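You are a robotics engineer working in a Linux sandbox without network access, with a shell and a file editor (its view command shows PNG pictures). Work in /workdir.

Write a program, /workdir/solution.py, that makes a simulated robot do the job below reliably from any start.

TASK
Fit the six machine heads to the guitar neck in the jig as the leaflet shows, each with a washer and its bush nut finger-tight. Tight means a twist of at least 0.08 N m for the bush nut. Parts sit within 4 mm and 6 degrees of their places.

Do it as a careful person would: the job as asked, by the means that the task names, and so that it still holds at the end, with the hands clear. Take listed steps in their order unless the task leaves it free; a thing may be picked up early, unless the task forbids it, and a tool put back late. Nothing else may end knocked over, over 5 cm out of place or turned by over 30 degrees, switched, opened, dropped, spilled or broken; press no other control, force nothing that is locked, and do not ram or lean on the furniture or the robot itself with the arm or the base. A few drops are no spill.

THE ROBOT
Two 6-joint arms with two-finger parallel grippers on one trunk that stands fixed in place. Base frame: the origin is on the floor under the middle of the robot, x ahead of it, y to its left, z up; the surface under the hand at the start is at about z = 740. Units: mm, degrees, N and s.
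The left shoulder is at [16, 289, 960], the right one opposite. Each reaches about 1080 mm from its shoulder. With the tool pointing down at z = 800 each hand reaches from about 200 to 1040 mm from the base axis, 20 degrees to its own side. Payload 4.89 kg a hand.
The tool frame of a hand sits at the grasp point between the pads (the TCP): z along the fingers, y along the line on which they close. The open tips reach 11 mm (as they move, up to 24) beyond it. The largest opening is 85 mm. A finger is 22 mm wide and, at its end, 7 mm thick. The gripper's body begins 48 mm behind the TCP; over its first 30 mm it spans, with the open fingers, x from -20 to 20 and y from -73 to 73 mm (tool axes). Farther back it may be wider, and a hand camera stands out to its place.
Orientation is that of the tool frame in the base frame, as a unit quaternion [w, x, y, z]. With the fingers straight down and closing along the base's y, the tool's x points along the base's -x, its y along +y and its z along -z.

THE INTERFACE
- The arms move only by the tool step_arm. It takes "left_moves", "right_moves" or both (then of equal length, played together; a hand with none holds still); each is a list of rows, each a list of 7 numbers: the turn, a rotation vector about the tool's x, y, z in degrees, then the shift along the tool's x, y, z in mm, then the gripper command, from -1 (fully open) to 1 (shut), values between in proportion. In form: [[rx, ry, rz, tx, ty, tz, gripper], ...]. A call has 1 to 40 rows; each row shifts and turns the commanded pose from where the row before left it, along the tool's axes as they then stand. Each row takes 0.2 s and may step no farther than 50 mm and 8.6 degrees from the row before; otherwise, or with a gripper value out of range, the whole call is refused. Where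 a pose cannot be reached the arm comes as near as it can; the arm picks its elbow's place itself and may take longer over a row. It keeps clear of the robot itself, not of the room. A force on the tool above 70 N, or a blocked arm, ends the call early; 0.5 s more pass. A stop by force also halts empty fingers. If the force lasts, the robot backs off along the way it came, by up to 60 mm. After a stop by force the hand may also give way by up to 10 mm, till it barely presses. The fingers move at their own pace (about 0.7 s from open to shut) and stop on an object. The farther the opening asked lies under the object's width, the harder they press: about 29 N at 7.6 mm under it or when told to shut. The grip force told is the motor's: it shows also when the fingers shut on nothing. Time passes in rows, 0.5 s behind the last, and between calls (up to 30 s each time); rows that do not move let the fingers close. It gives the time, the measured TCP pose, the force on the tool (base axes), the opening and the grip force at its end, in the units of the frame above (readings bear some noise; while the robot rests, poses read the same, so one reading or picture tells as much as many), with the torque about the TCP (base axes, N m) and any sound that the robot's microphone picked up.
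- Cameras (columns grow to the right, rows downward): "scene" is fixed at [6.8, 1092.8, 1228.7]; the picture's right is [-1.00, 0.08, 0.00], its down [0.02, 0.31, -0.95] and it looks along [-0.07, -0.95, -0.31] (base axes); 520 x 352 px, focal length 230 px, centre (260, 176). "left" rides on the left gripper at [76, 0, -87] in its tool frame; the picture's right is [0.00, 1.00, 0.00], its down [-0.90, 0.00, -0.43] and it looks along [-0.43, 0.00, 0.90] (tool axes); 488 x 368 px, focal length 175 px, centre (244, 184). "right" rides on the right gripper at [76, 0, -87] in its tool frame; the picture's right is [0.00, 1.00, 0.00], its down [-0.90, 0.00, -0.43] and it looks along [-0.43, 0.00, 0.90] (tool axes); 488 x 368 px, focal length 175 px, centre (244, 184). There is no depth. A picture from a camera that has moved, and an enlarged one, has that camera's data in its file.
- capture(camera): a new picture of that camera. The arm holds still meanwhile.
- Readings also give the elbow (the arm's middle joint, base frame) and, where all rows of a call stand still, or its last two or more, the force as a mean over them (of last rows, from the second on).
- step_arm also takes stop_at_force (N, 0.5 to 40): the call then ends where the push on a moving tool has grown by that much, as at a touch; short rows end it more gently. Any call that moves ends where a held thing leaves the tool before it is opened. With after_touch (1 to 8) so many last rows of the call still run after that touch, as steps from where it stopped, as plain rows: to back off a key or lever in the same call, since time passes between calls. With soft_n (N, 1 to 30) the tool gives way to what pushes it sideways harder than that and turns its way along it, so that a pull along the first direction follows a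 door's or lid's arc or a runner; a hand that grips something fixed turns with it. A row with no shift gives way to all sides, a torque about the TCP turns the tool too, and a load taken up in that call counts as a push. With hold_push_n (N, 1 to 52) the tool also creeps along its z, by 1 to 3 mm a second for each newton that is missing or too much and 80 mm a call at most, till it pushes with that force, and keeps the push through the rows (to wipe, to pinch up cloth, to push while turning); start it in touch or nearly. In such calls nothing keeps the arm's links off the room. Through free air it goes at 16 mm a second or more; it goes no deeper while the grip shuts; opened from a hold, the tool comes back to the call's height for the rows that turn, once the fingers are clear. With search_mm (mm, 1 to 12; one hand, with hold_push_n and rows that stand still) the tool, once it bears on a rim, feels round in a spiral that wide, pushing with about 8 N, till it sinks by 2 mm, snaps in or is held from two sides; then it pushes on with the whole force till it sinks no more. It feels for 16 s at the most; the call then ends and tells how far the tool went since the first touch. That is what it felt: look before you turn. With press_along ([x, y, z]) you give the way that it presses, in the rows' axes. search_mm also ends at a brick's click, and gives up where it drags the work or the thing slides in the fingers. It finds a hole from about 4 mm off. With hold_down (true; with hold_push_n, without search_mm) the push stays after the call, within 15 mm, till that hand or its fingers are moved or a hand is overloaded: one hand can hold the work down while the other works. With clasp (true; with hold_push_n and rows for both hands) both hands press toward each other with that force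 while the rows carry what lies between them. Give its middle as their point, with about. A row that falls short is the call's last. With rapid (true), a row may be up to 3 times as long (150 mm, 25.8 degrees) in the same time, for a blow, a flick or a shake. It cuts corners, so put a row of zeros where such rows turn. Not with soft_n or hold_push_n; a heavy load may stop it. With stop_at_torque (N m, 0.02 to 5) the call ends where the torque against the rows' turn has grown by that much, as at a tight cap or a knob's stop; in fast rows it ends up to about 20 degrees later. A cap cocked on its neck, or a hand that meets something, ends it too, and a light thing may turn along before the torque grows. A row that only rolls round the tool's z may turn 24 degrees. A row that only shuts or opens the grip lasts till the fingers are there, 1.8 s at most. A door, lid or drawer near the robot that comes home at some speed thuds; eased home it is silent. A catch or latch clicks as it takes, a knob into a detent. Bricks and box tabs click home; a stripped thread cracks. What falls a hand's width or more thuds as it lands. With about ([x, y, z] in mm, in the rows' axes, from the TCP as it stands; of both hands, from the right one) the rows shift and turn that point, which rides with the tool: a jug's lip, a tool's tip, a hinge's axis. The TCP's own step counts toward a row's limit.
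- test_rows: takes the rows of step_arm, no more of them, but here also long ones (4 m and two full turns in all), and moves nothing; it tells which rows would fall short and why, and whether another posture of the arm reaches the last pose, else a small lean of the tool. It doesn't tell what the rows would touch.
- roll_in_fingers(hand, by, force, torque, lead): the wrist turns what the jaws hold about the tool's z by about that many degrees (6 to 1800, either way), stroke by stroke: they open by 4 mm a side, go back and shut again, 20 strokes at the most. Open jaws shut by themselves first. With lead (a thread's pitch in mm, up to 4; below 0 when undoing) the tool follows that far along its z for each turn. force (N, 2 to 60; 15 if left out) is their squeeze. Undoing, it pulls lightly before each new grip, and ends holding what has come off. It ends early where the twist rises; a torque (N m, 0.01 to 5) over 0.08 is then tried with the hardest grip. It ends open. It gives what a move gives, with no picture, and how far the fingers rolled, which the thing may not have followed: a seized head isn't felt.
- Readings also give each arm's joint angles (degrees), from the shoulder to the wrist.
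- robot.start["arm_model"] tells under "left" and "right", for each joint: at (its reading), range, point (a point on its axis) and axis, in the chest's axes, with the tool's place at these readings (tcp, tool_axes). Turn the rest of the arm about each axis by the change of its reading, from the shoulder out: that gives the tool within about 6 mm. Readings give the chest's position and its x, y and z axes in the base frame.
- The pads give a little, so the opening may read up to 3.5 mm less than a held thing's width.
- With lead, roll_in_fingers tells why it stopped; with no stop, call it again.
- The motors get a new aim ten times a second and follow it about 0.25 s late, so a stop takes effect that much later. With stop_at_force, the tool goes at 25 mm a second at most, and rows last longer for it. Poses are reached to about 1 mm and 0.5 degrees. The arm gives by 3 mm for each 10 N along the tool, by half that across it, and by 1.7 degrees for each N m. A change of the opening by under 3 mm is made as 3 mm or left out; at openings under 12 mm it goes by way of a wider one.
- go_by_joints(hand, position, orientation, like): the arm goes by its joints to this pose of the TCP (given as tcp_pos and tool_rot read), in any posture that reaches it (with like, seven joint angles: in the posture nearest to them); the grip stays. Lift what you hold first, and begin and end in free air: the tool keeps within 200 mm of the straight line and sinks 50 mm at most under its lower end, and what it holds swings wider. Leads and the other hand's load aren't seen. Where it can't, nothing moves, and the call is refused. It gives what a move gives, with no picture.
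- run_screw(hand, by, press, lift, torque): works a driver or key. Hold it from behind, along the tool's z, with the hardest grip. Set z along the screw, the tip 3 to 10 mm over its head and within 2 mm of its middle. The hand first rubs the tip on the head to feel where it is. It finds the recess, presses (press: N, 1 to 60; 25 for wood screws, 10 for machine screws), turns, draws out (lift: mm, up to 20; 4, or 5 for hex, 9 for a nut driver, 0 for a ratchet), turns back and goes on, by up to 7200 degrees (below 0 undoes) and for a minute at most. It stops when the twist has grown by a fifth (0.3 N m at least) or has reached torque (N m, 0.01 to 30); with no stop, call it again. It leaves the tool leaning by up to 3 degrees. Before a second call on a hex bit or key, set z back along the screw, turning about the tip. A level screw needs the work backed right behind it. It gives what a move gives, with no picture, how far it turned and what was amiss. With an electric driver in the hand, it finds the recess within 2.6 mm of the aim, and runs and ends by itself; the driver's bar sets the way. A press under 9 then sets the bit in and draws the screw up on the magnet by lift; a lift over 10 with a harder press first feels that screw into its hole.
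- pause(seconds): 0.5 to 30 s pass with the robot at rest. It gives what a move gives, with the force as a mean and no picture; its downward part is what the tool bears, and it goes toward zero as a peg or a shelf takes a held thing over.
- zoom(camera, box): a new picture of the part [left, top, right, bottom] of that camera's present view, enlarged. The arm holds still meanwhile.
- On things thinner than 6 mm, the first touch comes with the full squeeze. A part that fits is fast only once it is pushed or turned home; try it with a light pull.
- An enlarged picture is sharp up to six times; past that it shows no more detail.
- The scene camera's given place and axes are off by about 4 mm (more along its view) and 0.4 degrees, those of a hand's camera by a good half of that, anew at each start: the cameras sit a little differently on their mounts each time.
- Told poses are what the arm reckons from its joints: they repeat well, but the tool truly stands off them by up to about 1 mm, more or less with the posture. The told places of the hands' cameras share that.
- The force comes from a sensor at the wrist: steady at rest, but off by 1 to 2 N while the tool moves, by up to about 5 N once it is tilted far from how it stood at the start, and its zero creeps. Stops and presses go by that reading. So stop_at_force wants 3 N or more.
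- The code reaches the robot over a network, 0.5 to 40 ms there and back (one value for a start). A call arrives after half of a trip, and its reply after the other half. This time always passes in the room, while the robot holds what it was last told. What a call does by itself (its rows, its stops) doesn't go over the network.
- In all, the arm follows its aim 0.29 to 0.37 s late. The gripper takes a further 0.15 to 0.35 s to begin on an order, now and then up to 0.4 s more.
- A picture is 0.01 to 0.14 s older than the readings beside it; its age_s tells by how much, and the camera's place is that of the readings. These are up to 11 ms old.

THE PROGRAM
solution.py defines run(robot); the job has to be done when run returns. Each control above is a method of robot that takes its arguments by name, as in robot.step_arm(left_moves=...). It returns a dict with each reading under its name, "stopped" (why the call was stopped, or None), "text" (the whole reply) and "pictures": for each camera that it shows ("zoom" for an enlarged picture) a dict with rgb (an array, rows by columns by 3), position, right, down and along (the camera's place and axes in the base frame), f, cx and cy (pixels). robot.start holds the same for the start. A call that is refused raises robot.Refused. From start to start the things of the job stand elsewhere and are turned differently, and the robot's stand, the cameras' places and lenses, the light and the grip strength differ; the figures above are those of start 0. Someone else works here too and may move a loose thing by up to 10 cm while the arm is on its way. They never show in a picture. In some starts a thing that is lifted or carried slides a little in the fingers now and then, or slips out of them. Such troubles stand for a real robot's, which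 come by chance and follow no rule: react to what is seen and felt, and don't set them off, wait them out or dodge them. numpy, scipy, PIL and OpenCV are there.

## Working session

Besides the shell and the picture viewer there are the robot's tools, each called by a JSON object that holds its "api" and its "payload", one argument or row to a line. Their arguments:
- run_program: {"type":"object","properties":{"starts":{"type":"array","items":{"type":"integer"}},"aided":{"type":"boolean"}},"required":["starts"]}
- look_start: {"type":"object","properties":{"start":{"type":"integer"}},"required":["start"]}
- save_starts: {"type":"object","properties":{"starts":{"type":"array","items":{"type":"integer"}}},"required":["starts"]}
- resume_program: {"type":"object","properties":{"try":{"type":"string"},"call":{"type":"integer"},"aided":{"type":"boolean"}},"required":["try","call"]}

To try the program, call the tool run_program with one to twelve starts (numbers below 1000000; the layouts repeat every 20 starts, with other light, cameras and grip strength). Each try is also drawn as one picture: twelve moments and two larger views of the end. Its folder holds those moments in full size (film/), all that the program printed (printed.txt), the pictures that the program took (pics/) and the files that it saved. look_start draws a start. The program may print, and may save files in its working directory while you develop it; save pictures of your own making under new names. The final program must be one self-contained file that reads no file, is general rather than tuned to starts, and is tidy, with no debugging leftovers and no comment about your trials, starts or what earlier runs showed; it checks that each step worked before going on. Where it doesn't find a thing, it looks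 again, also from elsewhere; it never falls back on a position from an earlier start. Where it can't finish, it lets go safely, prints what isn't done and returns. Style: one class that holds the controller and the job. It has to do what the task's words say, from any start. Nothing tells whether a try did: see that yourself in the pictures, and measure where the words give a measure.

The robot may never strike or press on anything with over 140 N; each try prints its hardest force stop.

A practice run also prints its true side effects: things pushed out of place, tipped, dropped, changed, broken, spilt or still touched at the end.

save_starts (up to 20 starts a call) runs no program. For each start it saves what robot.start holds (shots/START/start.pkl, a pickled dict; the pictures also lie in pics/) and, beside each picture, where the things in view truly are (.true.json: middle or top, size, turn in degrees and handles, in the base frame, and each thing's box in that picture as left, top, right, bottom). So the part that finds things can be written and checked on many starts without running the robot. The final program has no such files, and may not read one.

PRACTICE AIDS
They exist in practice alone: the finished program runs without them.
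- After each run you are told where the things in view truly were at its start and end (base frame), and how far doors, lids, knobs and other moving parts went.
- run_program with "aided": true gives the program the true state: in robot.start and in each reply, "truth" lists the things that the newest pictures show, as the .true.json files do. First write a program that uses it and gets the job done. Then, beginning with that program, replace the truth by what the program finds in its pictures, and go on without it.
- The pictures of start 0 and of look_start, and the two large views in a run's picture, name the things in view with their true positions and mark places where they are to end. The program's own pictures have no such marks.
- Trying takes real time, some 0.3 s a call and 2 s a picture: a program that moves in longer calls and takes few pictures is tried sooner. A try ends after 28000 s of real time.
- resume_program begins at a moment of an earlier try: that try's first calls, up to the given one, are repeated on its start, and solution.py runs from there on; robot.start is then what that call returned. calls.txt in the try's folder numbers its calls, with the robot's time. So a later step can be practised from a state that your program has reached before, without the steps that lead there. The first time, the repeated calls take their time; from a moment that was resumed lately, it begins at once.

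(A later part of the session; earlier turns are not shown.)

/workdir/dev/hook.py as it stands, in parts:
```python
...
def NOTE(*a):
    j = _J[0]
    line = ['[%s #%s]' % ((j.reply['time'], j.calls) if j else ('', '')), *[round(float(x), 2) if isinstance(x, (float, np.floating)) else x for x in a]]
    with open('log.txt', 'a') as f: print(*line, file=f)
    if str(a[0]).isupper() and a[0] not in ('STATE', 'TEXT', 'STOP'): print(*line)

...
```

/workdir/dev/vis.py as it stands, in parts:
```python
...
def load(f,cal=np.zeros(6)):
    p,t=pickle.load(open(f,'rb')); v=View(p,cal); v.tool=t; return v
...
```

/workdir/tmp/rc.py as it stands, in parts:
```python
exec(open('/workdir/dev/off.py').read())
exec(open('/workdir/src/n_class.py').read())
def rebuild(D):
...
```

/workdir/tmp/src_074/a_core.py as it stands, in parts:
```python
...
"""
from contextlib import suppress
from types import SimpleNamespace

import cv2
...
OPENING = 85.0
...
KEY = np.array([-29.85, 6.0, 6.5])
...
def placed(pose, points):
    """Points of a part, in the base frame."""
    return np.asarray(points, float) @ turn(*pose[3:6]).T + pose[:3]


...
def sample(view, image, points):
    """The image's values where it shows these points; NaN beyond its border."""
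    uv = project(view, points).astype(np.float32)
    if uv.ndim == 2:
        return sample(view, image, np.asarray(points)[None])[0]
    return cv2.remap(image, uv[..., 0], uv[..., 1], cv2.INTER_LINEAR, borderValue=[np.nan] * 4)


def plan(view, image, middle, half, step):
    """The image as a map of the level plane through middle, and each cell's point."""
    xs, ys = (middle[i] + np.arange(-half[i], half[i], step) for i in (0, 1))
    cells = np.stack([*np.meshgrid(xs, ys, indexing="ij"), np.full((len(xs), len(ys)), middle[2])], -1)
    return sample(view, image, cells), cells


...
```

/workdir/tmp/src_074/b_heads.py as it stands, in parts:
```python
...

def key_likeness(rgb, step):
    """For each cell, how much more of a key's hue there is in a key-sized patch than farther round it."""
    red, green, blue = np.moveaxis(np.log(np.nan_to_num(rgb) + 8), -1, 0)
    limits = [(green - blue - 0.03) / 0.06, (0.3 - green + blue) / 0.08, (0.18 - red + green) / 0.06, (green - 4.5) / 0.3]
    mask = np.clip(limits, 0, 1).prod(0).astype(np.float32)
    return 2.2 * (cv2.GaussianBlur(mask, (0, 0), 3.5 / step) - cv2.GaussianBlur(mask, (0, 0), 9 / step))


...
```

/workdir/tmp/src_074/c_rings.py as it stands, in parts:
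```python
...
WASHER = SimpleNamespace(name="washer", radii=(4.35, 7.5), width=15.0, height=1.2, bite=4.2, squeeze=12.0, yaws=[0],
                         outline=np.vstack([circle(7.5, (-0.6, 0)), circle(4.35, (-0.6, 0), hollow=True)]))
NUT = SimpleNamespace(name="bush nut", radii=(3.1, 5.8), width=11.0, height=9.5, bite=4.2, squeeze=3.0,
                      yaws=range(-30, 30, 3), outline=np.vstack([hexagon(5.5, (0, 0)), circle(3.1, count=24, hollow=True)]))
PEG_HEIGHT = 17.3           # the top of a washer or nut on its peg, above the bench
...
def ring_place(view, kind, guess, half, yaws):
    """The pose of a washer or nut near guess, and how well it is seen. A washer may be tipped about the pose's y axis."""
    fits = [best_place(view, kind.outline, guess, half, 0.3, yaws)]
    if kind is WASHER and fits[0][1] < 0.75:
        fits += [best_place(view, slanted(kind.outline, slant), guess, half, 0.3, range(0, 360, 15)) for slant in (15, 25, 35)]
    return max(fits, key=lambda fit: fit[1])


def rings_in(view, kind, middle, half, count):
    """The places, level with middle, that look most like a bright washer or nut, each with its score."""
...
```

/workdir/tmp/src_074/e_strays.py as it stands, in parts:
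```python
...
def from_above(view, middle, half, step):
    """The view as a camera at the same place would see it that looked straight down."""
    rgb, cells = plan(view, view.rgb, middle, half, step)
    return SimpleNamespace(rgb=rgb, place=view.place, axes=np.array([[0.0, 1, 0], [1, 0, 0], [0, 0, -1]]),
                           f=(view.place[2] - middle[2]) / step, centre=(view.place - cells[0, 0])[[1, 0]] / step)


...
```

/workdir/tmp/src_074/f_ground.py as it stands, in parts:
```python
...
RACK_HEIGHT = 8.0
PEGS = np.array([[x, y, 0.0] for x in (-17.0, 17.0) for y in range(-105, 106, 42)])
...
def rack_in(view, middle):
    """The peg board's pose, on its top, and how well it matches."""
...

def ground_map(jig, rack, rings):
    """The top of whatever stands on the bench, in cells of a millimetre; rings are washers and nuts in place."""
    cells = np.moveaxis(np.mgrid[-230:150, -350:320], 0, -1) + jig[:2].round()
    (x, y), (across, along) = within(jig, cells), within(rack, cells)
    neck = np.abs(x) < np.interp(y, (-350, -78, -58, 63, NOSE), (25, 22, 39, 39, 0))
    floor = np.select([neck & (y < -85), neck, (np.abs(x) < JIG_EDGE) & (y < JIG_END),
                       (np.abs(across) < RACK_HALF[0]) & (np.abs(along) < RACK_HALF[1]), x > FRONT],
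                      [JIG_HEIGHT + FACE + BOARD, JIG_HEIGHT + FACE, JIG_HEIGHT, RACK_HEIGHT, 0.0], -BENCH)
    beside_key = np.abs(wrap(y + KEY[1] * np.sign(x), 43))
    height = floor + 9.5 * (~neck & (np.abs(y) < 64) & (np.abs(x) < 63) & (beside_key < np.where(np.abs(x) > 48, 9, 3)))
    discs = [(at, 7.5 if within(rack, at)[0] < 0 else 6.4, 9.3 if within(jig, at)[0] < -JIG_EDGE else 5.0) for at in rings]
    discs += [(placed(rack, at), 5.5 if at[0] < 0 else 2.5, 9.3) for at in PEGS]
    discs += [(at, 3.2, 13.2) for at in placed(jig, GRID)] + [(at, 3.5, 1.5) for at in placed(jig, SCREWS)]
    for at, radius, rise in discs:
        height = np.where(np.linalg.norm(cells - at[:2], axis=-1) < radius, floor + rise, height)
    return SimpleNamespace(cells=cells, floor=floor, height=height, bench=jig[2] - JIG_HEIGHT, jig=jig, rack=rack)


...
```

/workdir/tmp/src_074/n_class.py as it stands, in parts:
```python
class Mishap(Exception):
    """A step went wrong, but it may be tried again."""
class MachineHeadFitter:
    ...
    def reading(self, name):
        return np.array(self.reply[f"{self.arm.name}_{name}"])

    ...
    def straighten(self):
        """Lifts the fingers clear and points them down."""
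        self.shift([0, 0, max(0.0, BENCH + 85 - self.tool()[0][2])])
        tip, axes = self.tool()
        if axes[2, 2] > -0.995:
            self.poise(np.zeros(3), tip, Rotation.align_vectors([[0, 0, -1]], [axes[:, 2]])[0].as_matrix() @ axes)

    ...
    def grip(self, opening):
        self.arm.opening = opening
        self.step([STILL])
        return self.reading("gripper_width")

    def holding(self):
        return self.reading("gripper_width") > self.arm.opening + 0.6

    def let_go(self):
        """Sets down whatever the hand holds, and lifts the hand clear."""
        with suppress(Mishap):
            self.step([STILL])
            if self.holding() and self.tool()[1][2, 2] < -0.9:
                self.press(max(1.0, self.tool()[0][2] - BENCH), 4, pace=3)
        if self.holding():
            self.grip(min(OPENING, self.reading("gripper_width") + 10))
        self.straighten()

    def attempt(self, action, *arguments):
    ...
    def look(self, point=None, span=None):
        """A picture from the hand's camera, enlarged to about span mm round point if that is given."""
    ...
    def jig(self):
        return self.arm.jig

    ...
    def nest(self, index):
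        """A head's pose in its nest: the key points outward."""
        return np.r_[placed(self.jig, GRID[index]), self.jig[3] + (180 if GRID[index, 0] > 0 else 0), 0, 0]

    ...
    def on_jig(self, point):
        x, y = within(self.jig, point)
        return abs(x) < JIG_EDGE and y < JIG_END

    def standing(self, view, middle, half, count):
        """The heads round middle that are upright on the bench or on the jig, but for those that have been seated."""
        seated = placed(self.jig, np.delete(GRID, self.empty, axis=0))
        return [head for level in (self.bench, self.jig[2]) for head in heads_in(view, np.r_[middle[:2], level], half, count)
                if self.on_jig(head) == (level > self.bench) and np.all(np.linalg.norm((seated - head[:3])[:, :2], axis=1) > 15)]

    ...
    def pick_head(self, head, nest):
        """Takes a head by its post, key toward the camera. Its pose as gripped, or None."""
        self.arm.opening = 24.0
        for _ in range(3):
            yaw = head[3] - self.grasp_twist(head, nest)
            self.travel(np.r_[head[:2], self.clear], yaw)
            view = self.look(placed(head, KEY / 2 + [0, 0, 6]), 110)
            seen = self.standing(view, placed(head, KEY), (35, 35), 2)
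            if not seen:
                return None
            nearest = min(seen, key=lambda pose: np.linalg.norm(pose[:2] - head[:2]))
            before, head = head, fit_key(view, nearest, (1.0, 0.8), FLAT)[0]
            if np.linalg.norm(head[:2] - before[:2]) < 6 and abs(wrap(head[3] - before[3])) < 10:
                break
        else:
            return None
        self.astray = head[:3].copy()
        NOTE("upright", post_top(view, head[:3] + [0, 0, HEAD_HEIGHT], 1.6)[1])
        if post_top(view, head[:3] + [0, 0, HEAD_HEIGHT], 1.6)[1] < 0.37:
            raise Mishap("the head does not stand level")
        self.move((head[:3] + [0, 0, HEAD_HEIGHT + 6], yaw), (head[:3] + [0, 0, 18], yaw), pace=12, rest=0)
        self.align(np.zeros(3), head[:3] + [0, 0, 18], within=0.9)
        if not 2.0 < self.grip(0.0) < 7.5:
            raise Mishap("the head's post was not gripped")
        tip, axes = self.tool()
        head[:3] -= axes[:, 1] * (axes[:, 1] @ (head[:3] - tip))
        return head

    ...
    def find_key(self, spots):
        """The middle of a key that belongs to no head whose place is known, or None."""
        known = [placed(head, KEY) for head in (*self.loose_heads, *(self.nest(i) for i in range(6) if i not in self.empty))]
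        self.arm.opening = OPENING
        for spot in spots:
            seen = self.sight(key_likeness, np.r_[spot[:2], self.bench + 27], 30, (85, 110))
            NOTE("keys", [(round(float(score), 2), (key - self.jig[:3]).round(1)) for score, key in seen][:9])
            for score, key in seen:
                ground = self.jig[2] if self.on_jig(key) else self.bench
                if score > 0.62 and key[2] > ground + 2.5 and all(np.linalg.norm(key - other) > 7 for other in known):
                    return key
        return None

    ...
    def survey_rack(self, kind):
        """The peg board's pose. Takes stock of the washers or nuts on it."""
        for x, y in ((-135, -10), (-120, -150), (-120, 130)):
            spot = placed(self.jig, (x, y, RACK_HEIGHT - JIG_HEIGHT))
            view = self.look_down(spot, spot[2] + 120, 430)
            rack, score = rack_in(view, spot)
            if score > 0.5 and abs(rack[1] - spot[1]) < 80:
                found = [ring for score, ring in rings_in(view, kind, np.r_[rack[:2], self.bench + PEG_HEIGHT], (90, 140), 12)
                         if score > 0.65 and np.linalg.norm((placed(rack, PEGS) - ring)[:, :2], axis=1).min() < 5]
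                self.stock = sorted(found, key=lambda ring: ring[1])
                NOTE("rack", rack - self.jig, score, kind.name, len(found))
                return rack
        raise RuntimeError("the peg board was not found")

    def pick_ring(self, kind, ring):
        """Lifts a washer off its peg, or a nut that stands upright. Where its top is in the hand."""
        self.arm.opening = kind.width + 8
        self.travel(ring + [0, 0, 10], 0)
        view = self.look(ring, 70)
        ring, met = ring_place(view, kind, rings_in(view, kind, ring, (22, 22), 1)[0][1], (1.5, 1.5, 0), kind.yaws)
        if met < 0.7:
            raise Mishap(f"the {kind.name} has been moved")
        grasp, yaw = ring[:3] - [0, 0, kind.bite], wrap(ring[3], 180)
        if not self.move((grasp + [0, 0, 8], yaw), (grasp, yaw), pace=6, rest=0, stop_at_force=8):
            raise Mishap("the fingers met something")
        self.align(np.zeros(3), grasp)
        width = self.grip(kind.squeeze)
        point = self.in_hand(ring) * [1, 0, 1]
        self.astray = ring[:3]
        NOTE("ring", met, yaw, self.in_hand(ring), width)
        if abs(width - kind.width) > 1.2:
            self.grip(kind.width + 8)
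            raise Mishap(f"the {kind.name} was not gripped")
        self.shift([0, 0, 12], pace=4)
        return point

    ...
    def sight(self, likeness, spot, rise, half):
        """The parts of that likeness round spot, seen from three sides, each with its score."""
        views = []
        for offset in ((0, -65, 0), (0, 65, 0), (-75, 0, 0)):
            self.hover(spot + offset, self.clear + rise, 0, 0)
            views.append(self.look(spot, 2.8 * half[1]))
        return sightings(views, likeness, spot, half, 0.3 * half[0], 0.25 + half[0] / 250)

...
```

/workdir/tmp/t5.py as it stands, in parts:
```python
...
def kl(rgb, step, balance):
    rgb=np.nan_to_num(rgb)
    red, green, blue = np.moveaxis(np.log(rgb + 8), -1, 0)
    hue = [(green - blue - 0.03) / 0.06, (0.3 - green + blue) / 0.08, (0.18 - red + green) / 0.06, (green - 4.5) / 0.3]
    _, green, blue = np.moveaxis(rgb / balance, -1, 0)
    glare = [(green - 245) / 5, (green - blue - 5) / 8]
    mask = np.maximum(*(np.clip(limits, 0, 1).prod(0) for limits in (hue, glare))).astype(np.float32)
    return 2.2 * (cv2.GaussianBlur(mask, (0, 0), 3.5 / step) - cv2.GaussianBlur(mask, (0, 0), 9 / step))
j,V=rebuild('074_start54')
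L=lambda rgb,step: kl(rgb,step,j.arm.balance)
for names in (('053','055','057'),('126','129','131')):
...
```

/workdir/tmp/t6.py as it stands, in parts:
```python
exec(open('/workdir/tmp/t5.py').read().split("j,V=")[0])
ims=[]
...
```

View /workdir/tmp/b.png

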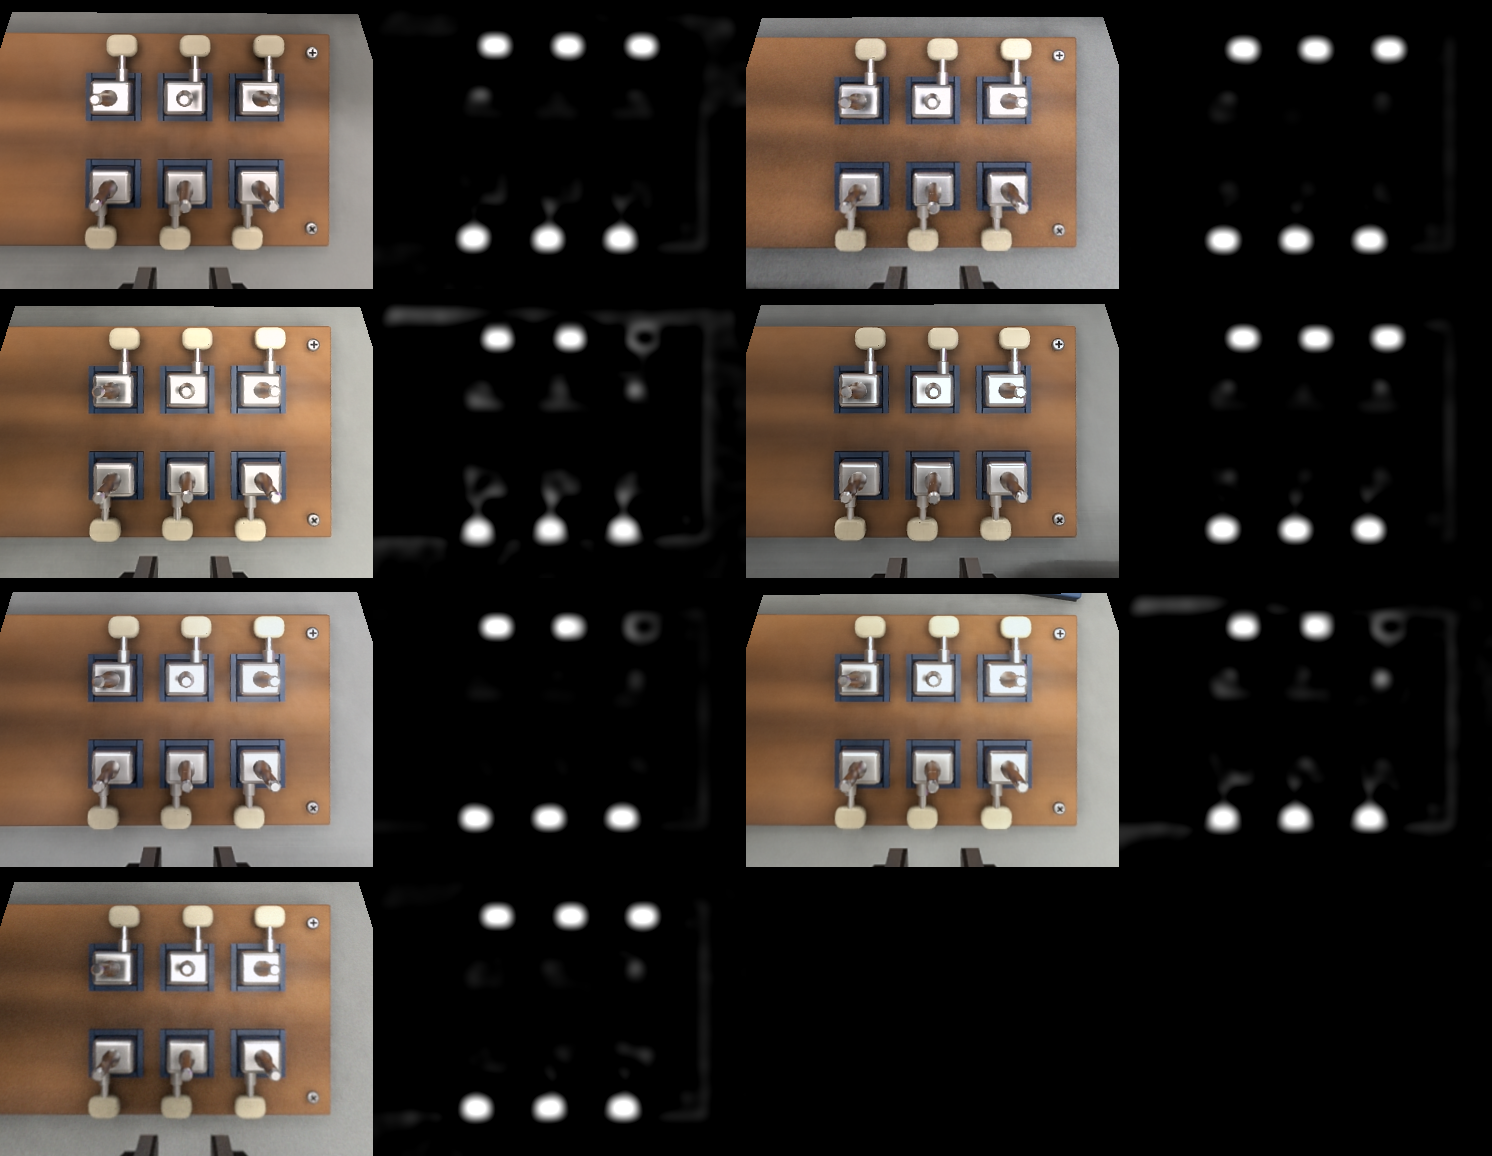

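```bash
cd /workdir && python - <<'EOF'
import re
def sub(f,a,b):
    s=open(f).read(); assert s.count(a)==1,(f,a,s.count(a)); open(f,'w').write(s.replace(a,b))
sub('src/b_heads.py','''def key_likeness(rgb, step):
    """For each cell, how much more of a key's hue there is in a key-sized patch than farther round it."""
    red, green, blue = np.moveaxis(np.log(np.nan_to_num(rgb) + 8), -1, 0)
    limits = [(green - blue - 0.03) / 0.06, (0.3 - green + blue) / 0.08, (0.18 - red + green) / 0.06, (green - 4.5) / 0.3]
    mask = np.clip(limits, 0, 1).prod(0).astype(np.float32)
''','''def key_likeness(rgb, step, balance):
    """For each cell, how much more of a key's hue there is in a key-sized patch than farther round it.
    Glare hides the hue, so pure white counts for half."""
    red, green, blue = np.moveaxis(np.log(np.nan_to_num(rgb) + 8), -1, 0)
    hue = [(green - blue - 0.03) / 0.06, (0.3 - green + blue) / 0.08, (0.18 - red + green) / 0.06, (green - 4.5) / 0.3]
    _, green, blue = np.moveaxis(np.nan_to_num(rgb) / balance, -1, 0)
    glare = [(green - 245) / 5, 0.5 + (green - blue) / 30]
    mask = np.maximum(*(np.clip(limits, 0, 1).prod(0) for limits in (hue, glare))).astype(np.float32)
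''')
sub('src/a_core.py','from contextlib import suppress\n','from contextlib import suppress\nfrom functools import partial\n')
sub('src/n_class.py','''            seen = self.sight(key_likeness, np.r_[spot[:2], self.bench + 27], 30, (85, 110))
            NOTE("keys", [(round(float(score), 2), (key - self.jig[:3]).round(1)) for score, key in seen][:9])
            for score, key in seen:
                ground = self.jig[2] if self.on_jig(key) else self.bench
                if score > 0.62 and key[2] > ground + 2.5 and all(np.linalg.norm(key - other) > 7 for other in known):
                    return key
''','''            spot = np.r_[spot[:2], self.bench + 27]
            seen = self.sight(partial(key_likeness, balance=self.arm.balance), spot, 30, (85, 110))
            NOTE("keys", [(round(float(score), 2), (key - self.jig[:3]).round(1)) for score, key in seen][:9])
            keys = [key for score, key in seen if score > 0.62 and key[2] > (self.jig[2] if self.on_jig(key) else self.bench) + 2.5]
            keys += [placed(head, KEY) for head in self.standing(self.look(spot, 310), spot, (85, 110), 12)]
            for key in keys:
                if all(np.linalg.norm(key - other) > 7 for other in known):
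                    return key
''')
sub('src/n_class.py','''        if self.holding():
            self.grip(min(OPENING, self.reading("gripper_width") + 10))
        self.straighten()
''','''        for _ in range(3):
            with suppress(Mishap):
                if self.holding():
                    self.grip(min(OPENING, self.reading("gripper_width") + 10))
                return self.straighten()
        raise Mishap("the hand does not come clear")
''')
sub('src/n_class.py','''                found = [ring for score, ring in rings_in(view, kind, np.r_[rack[:2], self.bench + PEG_HEIGHT], (90, 140), 12)
                         if score > 0.65 and np.linalg.norm((placed(rack, PEGS) - ring)[:, :2], axis=1).min() < 5]
                self.stock = sorted(found, key=lambda ring: ring[1])
                NOTE("rack", rack - self.jig, score, kind.name, len(found))
''','''                self.stock = sorted(on_pegs(view, kind, rack), key=lambda ring: ring[1])
                NOTE("rack", rack - self.jig, score, kind.name, len(self.stock))
''')
sub('src/f_ground.py','''def ground_map(''','''def on_pegs(view, kind, rack):
    """The tops of the washers or nuts on the pegs. A washer that mirrors something dark is told by its outline."""
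    pegs = placed(rack, PEGS + [0, 0, PEG_HEIGHT - RACK_HEIGHT])
    found = [ring for score, ring in rings_in(view, kind, pegs.mean(0), (90, 140), 12)
             if score > 0.65 and np.linalg.norm(pegs - ring, axis=1).min() < 5]
    doubtful = [peg for peg in pegs[:6] if kind is WASHER and all(np.linalg.norm(peg - ring) > 5 for ring in found)]
    fits = [ring_place(view, WASHER, peg, (2.5, 2.5, 0), [0]) for peg in doubtful]
    return found + [washer[:3] for washer, met in fits if met > 0.72]


def ground_map(''')
sub('src/n_class.py','''        ring, met = ring_place(view, kind, rings_in(view, kind, ring, (22, 22), 1)[0][1], (1.5, 1.5, 0), kind.yaws)
        if met < 0.7:
            raise Mishap(f"the {kind.name} has been moved")
''','''        for guess, reach in ((rings_in(view, kind, ring, (22, 22), 1)[0][1], 1.5), (ring, 3.0)):
            ring, met = ring_place(view, kind, guess, (reach, reach, 0), kind.yaws)
            if met > 0.7:
                break
        else:
            raise Mishap(f"the {kind.name} has been moved")
''')
EOF
cat > tmp/t7.py <<'EOF'
exec(open('/workdir/tmp/rc.py').read())
import time
for D in sys.argv[1:]:
    j,V=rebuild(D)
    names=sorted((os.path.basename(f)[:-4] for f in glob.glob('runs/'+D+'/pics/*_zoom.png')),key=lambda n:int(n.split('_')[0]))
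    doneK=False; cnt=0
    for n in names:
        if int(n.split('_')[0])<60: continue
        js=json.load(open('runs/'+D+'/pics/'+n+'.json'))
        p=np.array(js['position'])-j.jig[:3]
        if not doneK and abs(p[0]+30)<6 and abs(p[1])<6 and js['f']<500:
            doneK=True; j.arm=j.right; v=V(n)
            fa=from_above(v,j.jig[:3]+[0,0,6.5],(85,110),.59)
            m=key_likeness(fa.rgb,.59,j.arm.balance)
            cells=plan(v,v.rgb,j.jig[:3]+[0,0,6.5],(85,110),.59)[1]
            keys=np.array([placed(j.nest(i),KEY) for i in range(6)])
            d=np.linalg.norm(cells[...,None,:2]-keys[:,:2],axis=-1)
            j.empty=[]
            print(D,n,'keys',np.array([m[d[...,i]<3].max() for i in range(6)]).round(2),'false %.2f'%m[d.min(-1)>12].max(),'standing',len(j.standing(v,j.jig[:3],(85,110),12)),flush=True)
        j.arm=j.left
        q=np.array(js['position'])-placed(j.jig,(-135,-10,0))
        if np.abs(q[:2]).max()<6 and q[2]>200 and cnt<4:
            cnt+=1; v=V(n); rack,sc=rack_in(v,placed(j.jig,(-135,-10,-4))); t=time.time()
            pegs=placed(rack,PEGS+[0,0,9.3])
            print('   ',n,'washers',len(on_pegs(v,WASHER,rack)),'nuts',len(on_pegs(v,NUT,rack)),'%.1fs'%(time.time()-t),np.array([ring_place(v,WASHER,pg,(2.5,2.5,0),[0])[1] for pg in pegs[:6]]).round(2),'z',rack[2].round(1),flush=True)
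EOF
(python tmp/t7.py 069_start46 069_start48 069_start49 069_start50 074_start52 074_start53 > tmp/o1.txt & python tmp/t7.py 074_start58 074_start55 074_start57 074_start60 074_start68 074_start76 > tmp/o2.txt; wait); cat tmp/o1.txt tmp/o2.txt
```

```text
069_start46 129_zoom keys [1.25 1.25 1.26 1.24 1.26 1.27] false 0.39 standing 0
    155_zoom washers 6 nuts 6 0.2s [0.98 0.98 0.98 0.98 0.98 0.98] z 748.0
    305_zoom washers 0 nuts 6 2.4s [0.47 0.5  0.51 0.39 0.47 0.46] z 748.0
069_start48 138_zoom keys [1.22 1.23 1.24 1.24 1.25 1.25] false 0.41 standing 0
    164_zoom washers 6 nuts 6 0.2s [0.98 0.99 0.99 0.98 0.98 0.97] z 748.0
    253_zoom washers 2 nuts 6 1.7s [0.41 0.54 0.46 0.45 0.98 0.98] z 748.0
    263_zoom washers 2 nuts 6 1.4s [0.38 0.51 0.39 0.36 0.98 0.97] z 748.0
    274_zoom washers 2 nuts 6 1.5s [0.39 0.54 0.47 0.34 0.98 0.98] z 748.0
069_start49 167_zoom keys [1.22 1.22 1.21 0.61 1.08 1.23] false 0.45 standing 0
    192_zoom washers 6 nuts 6 0.2s [0.98 0.97 0.97 0.97 0.98 0.97] z 748.0
    315_zoom washers 0 nuts 6 2.1s [0.32 0.45 0.37 0.46 0.39 0.33] z 748.0
069_start50 149_zoom keys [1.22 1.23 1.25 0.89 1.25 1.25] false 0.41 standing 0
    175_zoom washers 6 nuts 6 0.2s [0.97 0.97 0.98 0.98 0.96 0.96] z 748.0
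    288_zoom washers 0 nuts 6 2.4s [0.41 0.45 0.42 0.44 0.36 0.36] z 748.0
074_start52 127_zoom keys [1.23 1.24 1.24 1.23 1.24 1.25] false 0.59 standing 0
    155_zoom washers 6 nuts 6 0.2s [0.98 0.97 0.97 0.98 0.98 0.95] z 748.0
    270_zoom washers 0 nuts 6 2.1s [0.38 0.46 0.35 0.45 0.44 0.37] z 748.0
074_start53 131_zoom keys [1.23 1.24 1.24 1.21 1.24 1.25] false 0.43 standing 0
    159_zoom washers 6 nuts 6 0.2s [0.98 0.98 0.98 0.98 0.97 0.97] z 748.0
    223_zoom washers 4 nuts 6 0.8s [0.48 0.5  0.98 0.98 0.97 0.97] z 748.0
    309_zoom washers 0 nuts 6 2.2s [0.41 0.42 0.41 0.45 0.36 0.36] z 748.0
074_start58 251_zoom keys [1.09 1.09 1.09 0.7  1.17 1.17] false 0.48 standing 0
    276_zoom washers 6 nuts 6 0.2s [0.98 0.98 0.98 0.98 0.98 0.97] z 748.0
    299_zoom washers 6 nuts 6 0.2s [0.82 0.99 0.97 0.98 0.98 0.97] z 748.0
    301_zoom washers 6 nuts 6 0.2s [0.82 0.99 0.97 0.98 0.98 0.97] z 748.0
    492_zoom washers 6 nuts 6 0.2s [0.82 0.98 0.98 0.98 0.98 0.97] z 748.0
074_start55 247_zoom keys [1.21 1.21 1.23 1.25 1.25 1.25] false 0.44 standing 0
    273_zoom washers 6 nuts 6 0.2s [0.99 0.99 0.98 0.98 0.97 0.97] z 748.0
    386_zoom washers 0 nuts 6 2.1s [0.49 0.52 0.45 0.52 0.42 0.41] z 748.0
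074_start57 137_zoom keys [1.24 1.25 1.25 1.25 1.26 1.26] false 0.41 standing 0
    165_zoom washers 6 nuts 6 0.2s [0.98 0.98 0.98 0.98 0.97 0.97] z 748.0
    307_zoom washers 0 nuts 6 2.2s [0.43 0.48 0.37 0.38 0.39 0.36] z 748.0
    464_zoom washers 0 nuts 3 2.1s [0.41 0.48 0.42 0.5  0.41 0.44] z 748.0
    521_zoom washers 0 nuts 2 2.1s [0.44 0.46 0.43 0.47 0.43 0.45] z 748.0
074_start60 173_zoom keys [1.25 1.26 1.27 0.13 1.19 1.27] false 0.14 standing 0
    199_zoom washers 6 nuts 6 0.2s [0.98 0.98 0.98 0.98 0.98 0.97] z 748.0
    336_zoom washers 0 nuts 6 2.1s [0.49 0.57 0.61 0.48 0.51 0.48] z 748.0
    404_zoom washers 0 nuts 5 2.3s [0.43 0.63 0.62 0.48 0.59 0.5 ] z 748.0
074_start68 142_zoom keys [1.18 1.19 1.16 0.14 1.18 1.18] false 0.48 standing 0
    168_zoom washers 6 nuts 6 0.2s [0.98 0.98 0.96 0.97 0.97 0.96] z 748.0
    299_zoom washers 0 nuts 6 2.2s [0.46 0.49 0.42 0.42 0.45 0.57] z 748.0
074_start76 151_zoom keys [1.21 1.22 1.23 1.24 1.25 1.25] false 0.49 standing 0
    191_zoom washers 6 nuts 6 0.2s [0.98 0.98 0.98 0.98 0.99 0.97] z 748.0
    303_zoom washers 0 nuts 6 2.1s [0.49 0.62 0.51 0.48 0.55 0.44] z 748.0
```

```bash
cd /workdir && python - <<'EOF'
def sub(f,a,b):
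    s=open(f).read(); assert s.count(a)==1,(f,a,s.count(a)); open(f,'w').write(s.replace(a,b))
sub('src/b_heads.py','def key_likeness(rgb, step, balance):','def key_likeness(rgb, step):')
sub('src/b_heads.py','''    Glare hides the hue, so pure white counts for half."""
    red, green, blue = np.moveaxis(np.log(np.nan_to_num(rgb) + 8), -1, 0)
''','''    Glare hides the hue, so the picture's purest white counts for half."""
    rgb = np.nan_to_num(rgb)
    red, green, blue = np.moveaxis(np.log(rgb + 8), -1, 0)
''')
sub('src/b_heads.py','''    _, green, blue = np.moveaxis(np.nan_to_num(rgb) / balance, -1, 0)
    glare = [(green - 245) / 5, 0.5 + (green - blue) / 30]
''','''    _, green, blue = np.moveaxis(rgb / np.maximum(np.percentile(rgb, 99.95, axis=(0, 1)), 200), -1, 0)
    glare = [(green - 0.95) / 0.02, 0.5 + (green - blue) / 0.12]
''')
sub('src/a_core.py','from functools import partial\n','')
sub('src/n_class.py','partial(key_likeness, balance=self.arm.balance)','key_likeness')
s=open('tmp/t7.py').read().replace(',j.arm.balance)',')').replace('cnt<4','cnt<0').replace("j.empty=[]","j.empty=[]; print(np.percentile(np.nan_to_num(fa.rgb),99.95,axis=(0,1)),sample(v,v.rgb,keys[3:4]))")
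open('tmp/t7.py','w').write(s)
s=open('tmp/t5.py').read().replace('L=lambda rgb,step: kl(rgb,step,j.arm.balance)','L=key_likeness'); open('tmp/t5.py','w').write(s)
EOF
(python tmp/t7.py 069_start46 069_start47 069_start48 069_start49 069_start50 069_start51 074_start52 074_start53 > tmp/o1.txt & (python tmp/t7.py 074_start58 074_start55 074_start57 074_start59 074_start60 074_start68 074_start76; python tmp/t5.py) > tmp/o2.txt; wait); cat tmp/o1.txt tmp/o2.txt
```

```text
[262.563 250.754 251.626] [[243.825 231.505 206.628]]
069_start46 129_zoom keys [1.25 1.25 1.26 1.24 1.26 1.27] false 0.40 standing 0
[255.109 251.908 258.057] [[255.109 247.285 229.034]]
069_start47 127_zoom keys [1.25 1.26 1.26 1.25 1.26 1.26] false 0.41 standing 0
[251.718 251.879 261.654] [[251.718 251.783 226.667]]
069_start48 138_zoom keys [1.22 1.23 1.24 1.24 1.25 1.25] false 0.41 standing 0
[254.323 254.02  256.674] [[254.099 253.304 255.724]]
069_start49 167_zoom keys [1.22 1.22 1.21 0.61 1.07 1.23] false 0.45 standing 0
[244.897 255.166 265.792] [[244.897 255.166 261.908]]
069_start50 149_zoom keys [1.22 1.23 1.25 0.88 1.25 1.25] false 0.41 standing 0
[206.653 198.691 197.688] [[199.534 189.328 171.948]]
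069_start51 131_zoom keys [1.28 1.28 1.29 1.25 1.27 1.28] false 0.41 standing 0
[242.341 250.501 274.251] [[242.341 250.073 233.55 ]]
074_start52 127_zoom keys [1.23 1.24 1.24 1.24 1.24 1.25] false 0.66 standing 0
[245.025 249.499 272.075] [[244.777 246.594 236.499]]
074_start53 131_zoom keys [1.23 1.24 1.24 1.23 1.24 1.25] false 0.50 standing 0
[262.368 252.912 250.043] [[262.175 252.726 248.174]]
074_start58 251_zoom keys [1.09 1.09 1.09 0.7  1.17 1.17] false 0.48 standing 0
[259.813 251.142 254.197] [[202.736 185.259 157.346]]
074_start55 247_zoom keys [1.21 1.21 1.23 1.25 1.25 1.25] false 0.44 standing 0
[257.716 252.728 254.606] [[257.696 252.583 236.488]]
074_start57 137_zoom keys [1.24 1.25 1.25 1.25 1.26 1.26] false 0.41 standing 0
[246.592 255.294 263.688] [[237.224 226.573 198.865]]
074_start59 142_zoom keys [1.25 1.24 1.25 1.24 1.26 1.26] false 0.40 standing 0
[241.495 245.007 251.325] [[237.369 242.291 240.519]]
074_start60 173_zoom keys [1.25 1.26 1.27 1.03 1.18 1.26] false 0.43 standing 0
[238.817 246.768 254.981] [[235.446 244.916 244.073]]
074_start68 142_zoom keys [1.18 1.19 1.16 0.98 1.2  1.18] false 0.49 standing 0
[251.121 251.476 262.74 ] [[251.121 247.531 224.649]]
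074_start76 151_zoom keys [1.21 1.22 1.23 1.24 1.25 1.25] false 0.51 standing 0
[(1.22, array([46.2, 39.5,  9. ]))]
standing [[], [array([ 18.1,  26.7,   0. , 215.4,   0. ,  -0. ])], [array([ 19.7,  27. ,   0. , 216.1,   0. ,  -0. ])]]
[(1.01, array([44.4, 34.7, 10.7])), (0.98, array([56. , 42.3, 14.2])), (0.76, array([-56.1,   5.4,   3.7])), (0.75, array([-55.6, -37.4,   3.5])), (0.7, array([-56.2,  49.5,   1.7])), (0.36, array([-32.2,  -2.5, -10.5])), (0.36, array([-31.5,  45.3, -10.5])), (0.31, array([-29.4,  37. ,  10.2]))]
standing [[], [array([ 26.7,  43.2,   0. , 186.3,   0. ,  -0. ])], [array([-26.2,   0.4,  -0. ,   0.1,   0. ,  -0. ]), array([-26.2, -42.4,   0. ,  -0.2,   0. ,  -0. ]), array([-26.3,  43.3,  -0. ,  -0.8,   0. ,  -0. ])]]
```

```bash
cd /workdir && python mkfinal.py solution.py && python -c "
import ast;ast.parse(open('solution.py').read());import solution" && python -m pyflakes solution.py 2>&1 | head; diff tmp/final_074.py solution.py; cp solution.py tmp/final_075.py; rm -rf tmp/src_075; cp -r src tmp/src_075
```

```text
unused: ['__init__']
free in search {'outline', 'field', 'view'}
free in pattern {'kind'}
free in room {'along', 'across'}
1761 lines; longest 132
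python3.13: No module named pyflakes
266,269c266,273
<     """For each cell, how much more of a key's hue there is in a key-sized patch than farther round it."""
<     red, green, blue = np.moveaxis(np.log(np.nan_to_num(rgb) + 8), -1, 0)
<     limits = [(green - blue - 0.03) / 0.06, (0.3 - green + blue) / 0.08, (0.18 - red + green) / 0.06, (green - 4.5) / 0.3]
<     mask = np.clip(limits, 0, 1).prod(0).astype(np.float32)
---
>     """For each cell, how much more of a key's hue there is in a key-sized patch than farther round it.
>     Glare hides the hue, so the picture's purest white counts for half."""
>     rgb = np.nan_to_num(rgb)
>     red, green, blue = np.moveaxis(np.log(rgb + 8), -1, 0)
>     hue = [(green - blue - 0.03) / 0.06, (0.3 - green + blue) / 0.08, (0.18 - red + green) / 0.06, (green - 4.5) / 0.3]
>     _, green, blue = np.moveaxis(rgb / np.maximum(np.percentile(rgb, 99.95, axis=(0, 1)), 200), -1, 0)
>     glare = [(green - 0.95) / 0.02, 0.5 + (green - blue) / 0.12]
>     mask = np.maximum(*(np.clip(limits, 0, 1).prod(0) for limits in (hue, glare))).astype(np.float32)
468a473,482
> def on_pegs(view, kind, rack):
>     """The tops of the washers or nuts on the pegs. A washer that mirrors something dark is told by its outline."""
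>     pegs = placed(rack, PEGS + [0, 0, PEG_HEIGHT - RACK_HEIGHT])
>     found = [ring for score, ring in rings_in(view, kind, pegs.mean(0), (90, 140), 12)
>              if score > 0.65 and np.linalg.norm(pegs - ring, axis=1).min() < 5]
>     doubtful = [peg for peg in pegs[:6] if kind is WASHER and all(np.linalg.norm(peg - ring) > 5 for ring in found)]
>     fits = [ring_place(view, WASHER, peg, (2.5, 2.5, 0), [0]) for peg in doubtful]
>     return found + [washer[:3] for washer, met in fits if met > 0.72]
> 
> 
775,777c789,794
<         if self.holding():
<             self.grip(min(OPENING, self.reading("gripper_width") + 10))
<         self.straighten()
---
>         for _ in range(3):
>             with suppress(Mishap):
>                 if self.holding():
>                     self.grip(min(OPENING, self.reading("gripper_width") + 10))
>                 return self.straighten()
>         raise Mishap("the hand does not come clear")
1037,1040c1054,1059
<             seen = self.sight(key_likeness, np.r_[spot[:2], self.bench + 27], 30, (85, 110))
<             for score, key in seen:
<                 ground = self.jig[2] if self.on_jig(key) else self.bench
<                 if score > 0.62 and key[2] > ground + 2.5 and all(np.linalg.norm(key - other) > 7 for other in known):
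---
>             spot = np.r_[spot[:2], self.bench + 27]
>             seen = self.sight(key_likeness, spot, 30, (85, 110))
>             keys = [key for score, key in seen if score > 0.62 and key[2] > (self.jig[2] if self.on_jig(key) else self.bench) + 2.5]
>             keys += [placed(head, KEY) for head in self.standing(self.look(spot, 310), spot, (85, 110), 12)]
>             for key in keys:
>                 if all(np.linalg.norm(key - other) > 7 for other in known):
1202,1204c1221
<                 found = [ring for score, ring in rings_in(view, kind, np.r_[rack[:2], self.bench + PEG_HEIGHT], (90, 140), 12)
<                          if score > 0.65 and np.linalg.norm((placed(rack, PEGS) - ring)[:, :2], axis=1).min() < 5]
<                 self.stock = sorted(found, key=lambda ring: ring[1])
---
>                 self.stock = sorted(on_pegs(view, kind, rack), key=lambda ring: ring[1])
1213,1214c1230,1234
<         ring, met = ring_place(view, kind, rings_in(view, kind, ring, (22, 22), 1)[0][1], (1.5, 1.5, 0), kind.yaws)
<         if met < 0.7:
---
>         for guess, reach in ((rings_in(view, kind, ring, (22, 22), 1)[0][1], 1.5), (ring, 3.0)):
>             ring, met = ring_place(view, kind, guess, (reach, reach, 0), kind.yaws)
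>             if met > 0.7:
>                 break
>         else:
```

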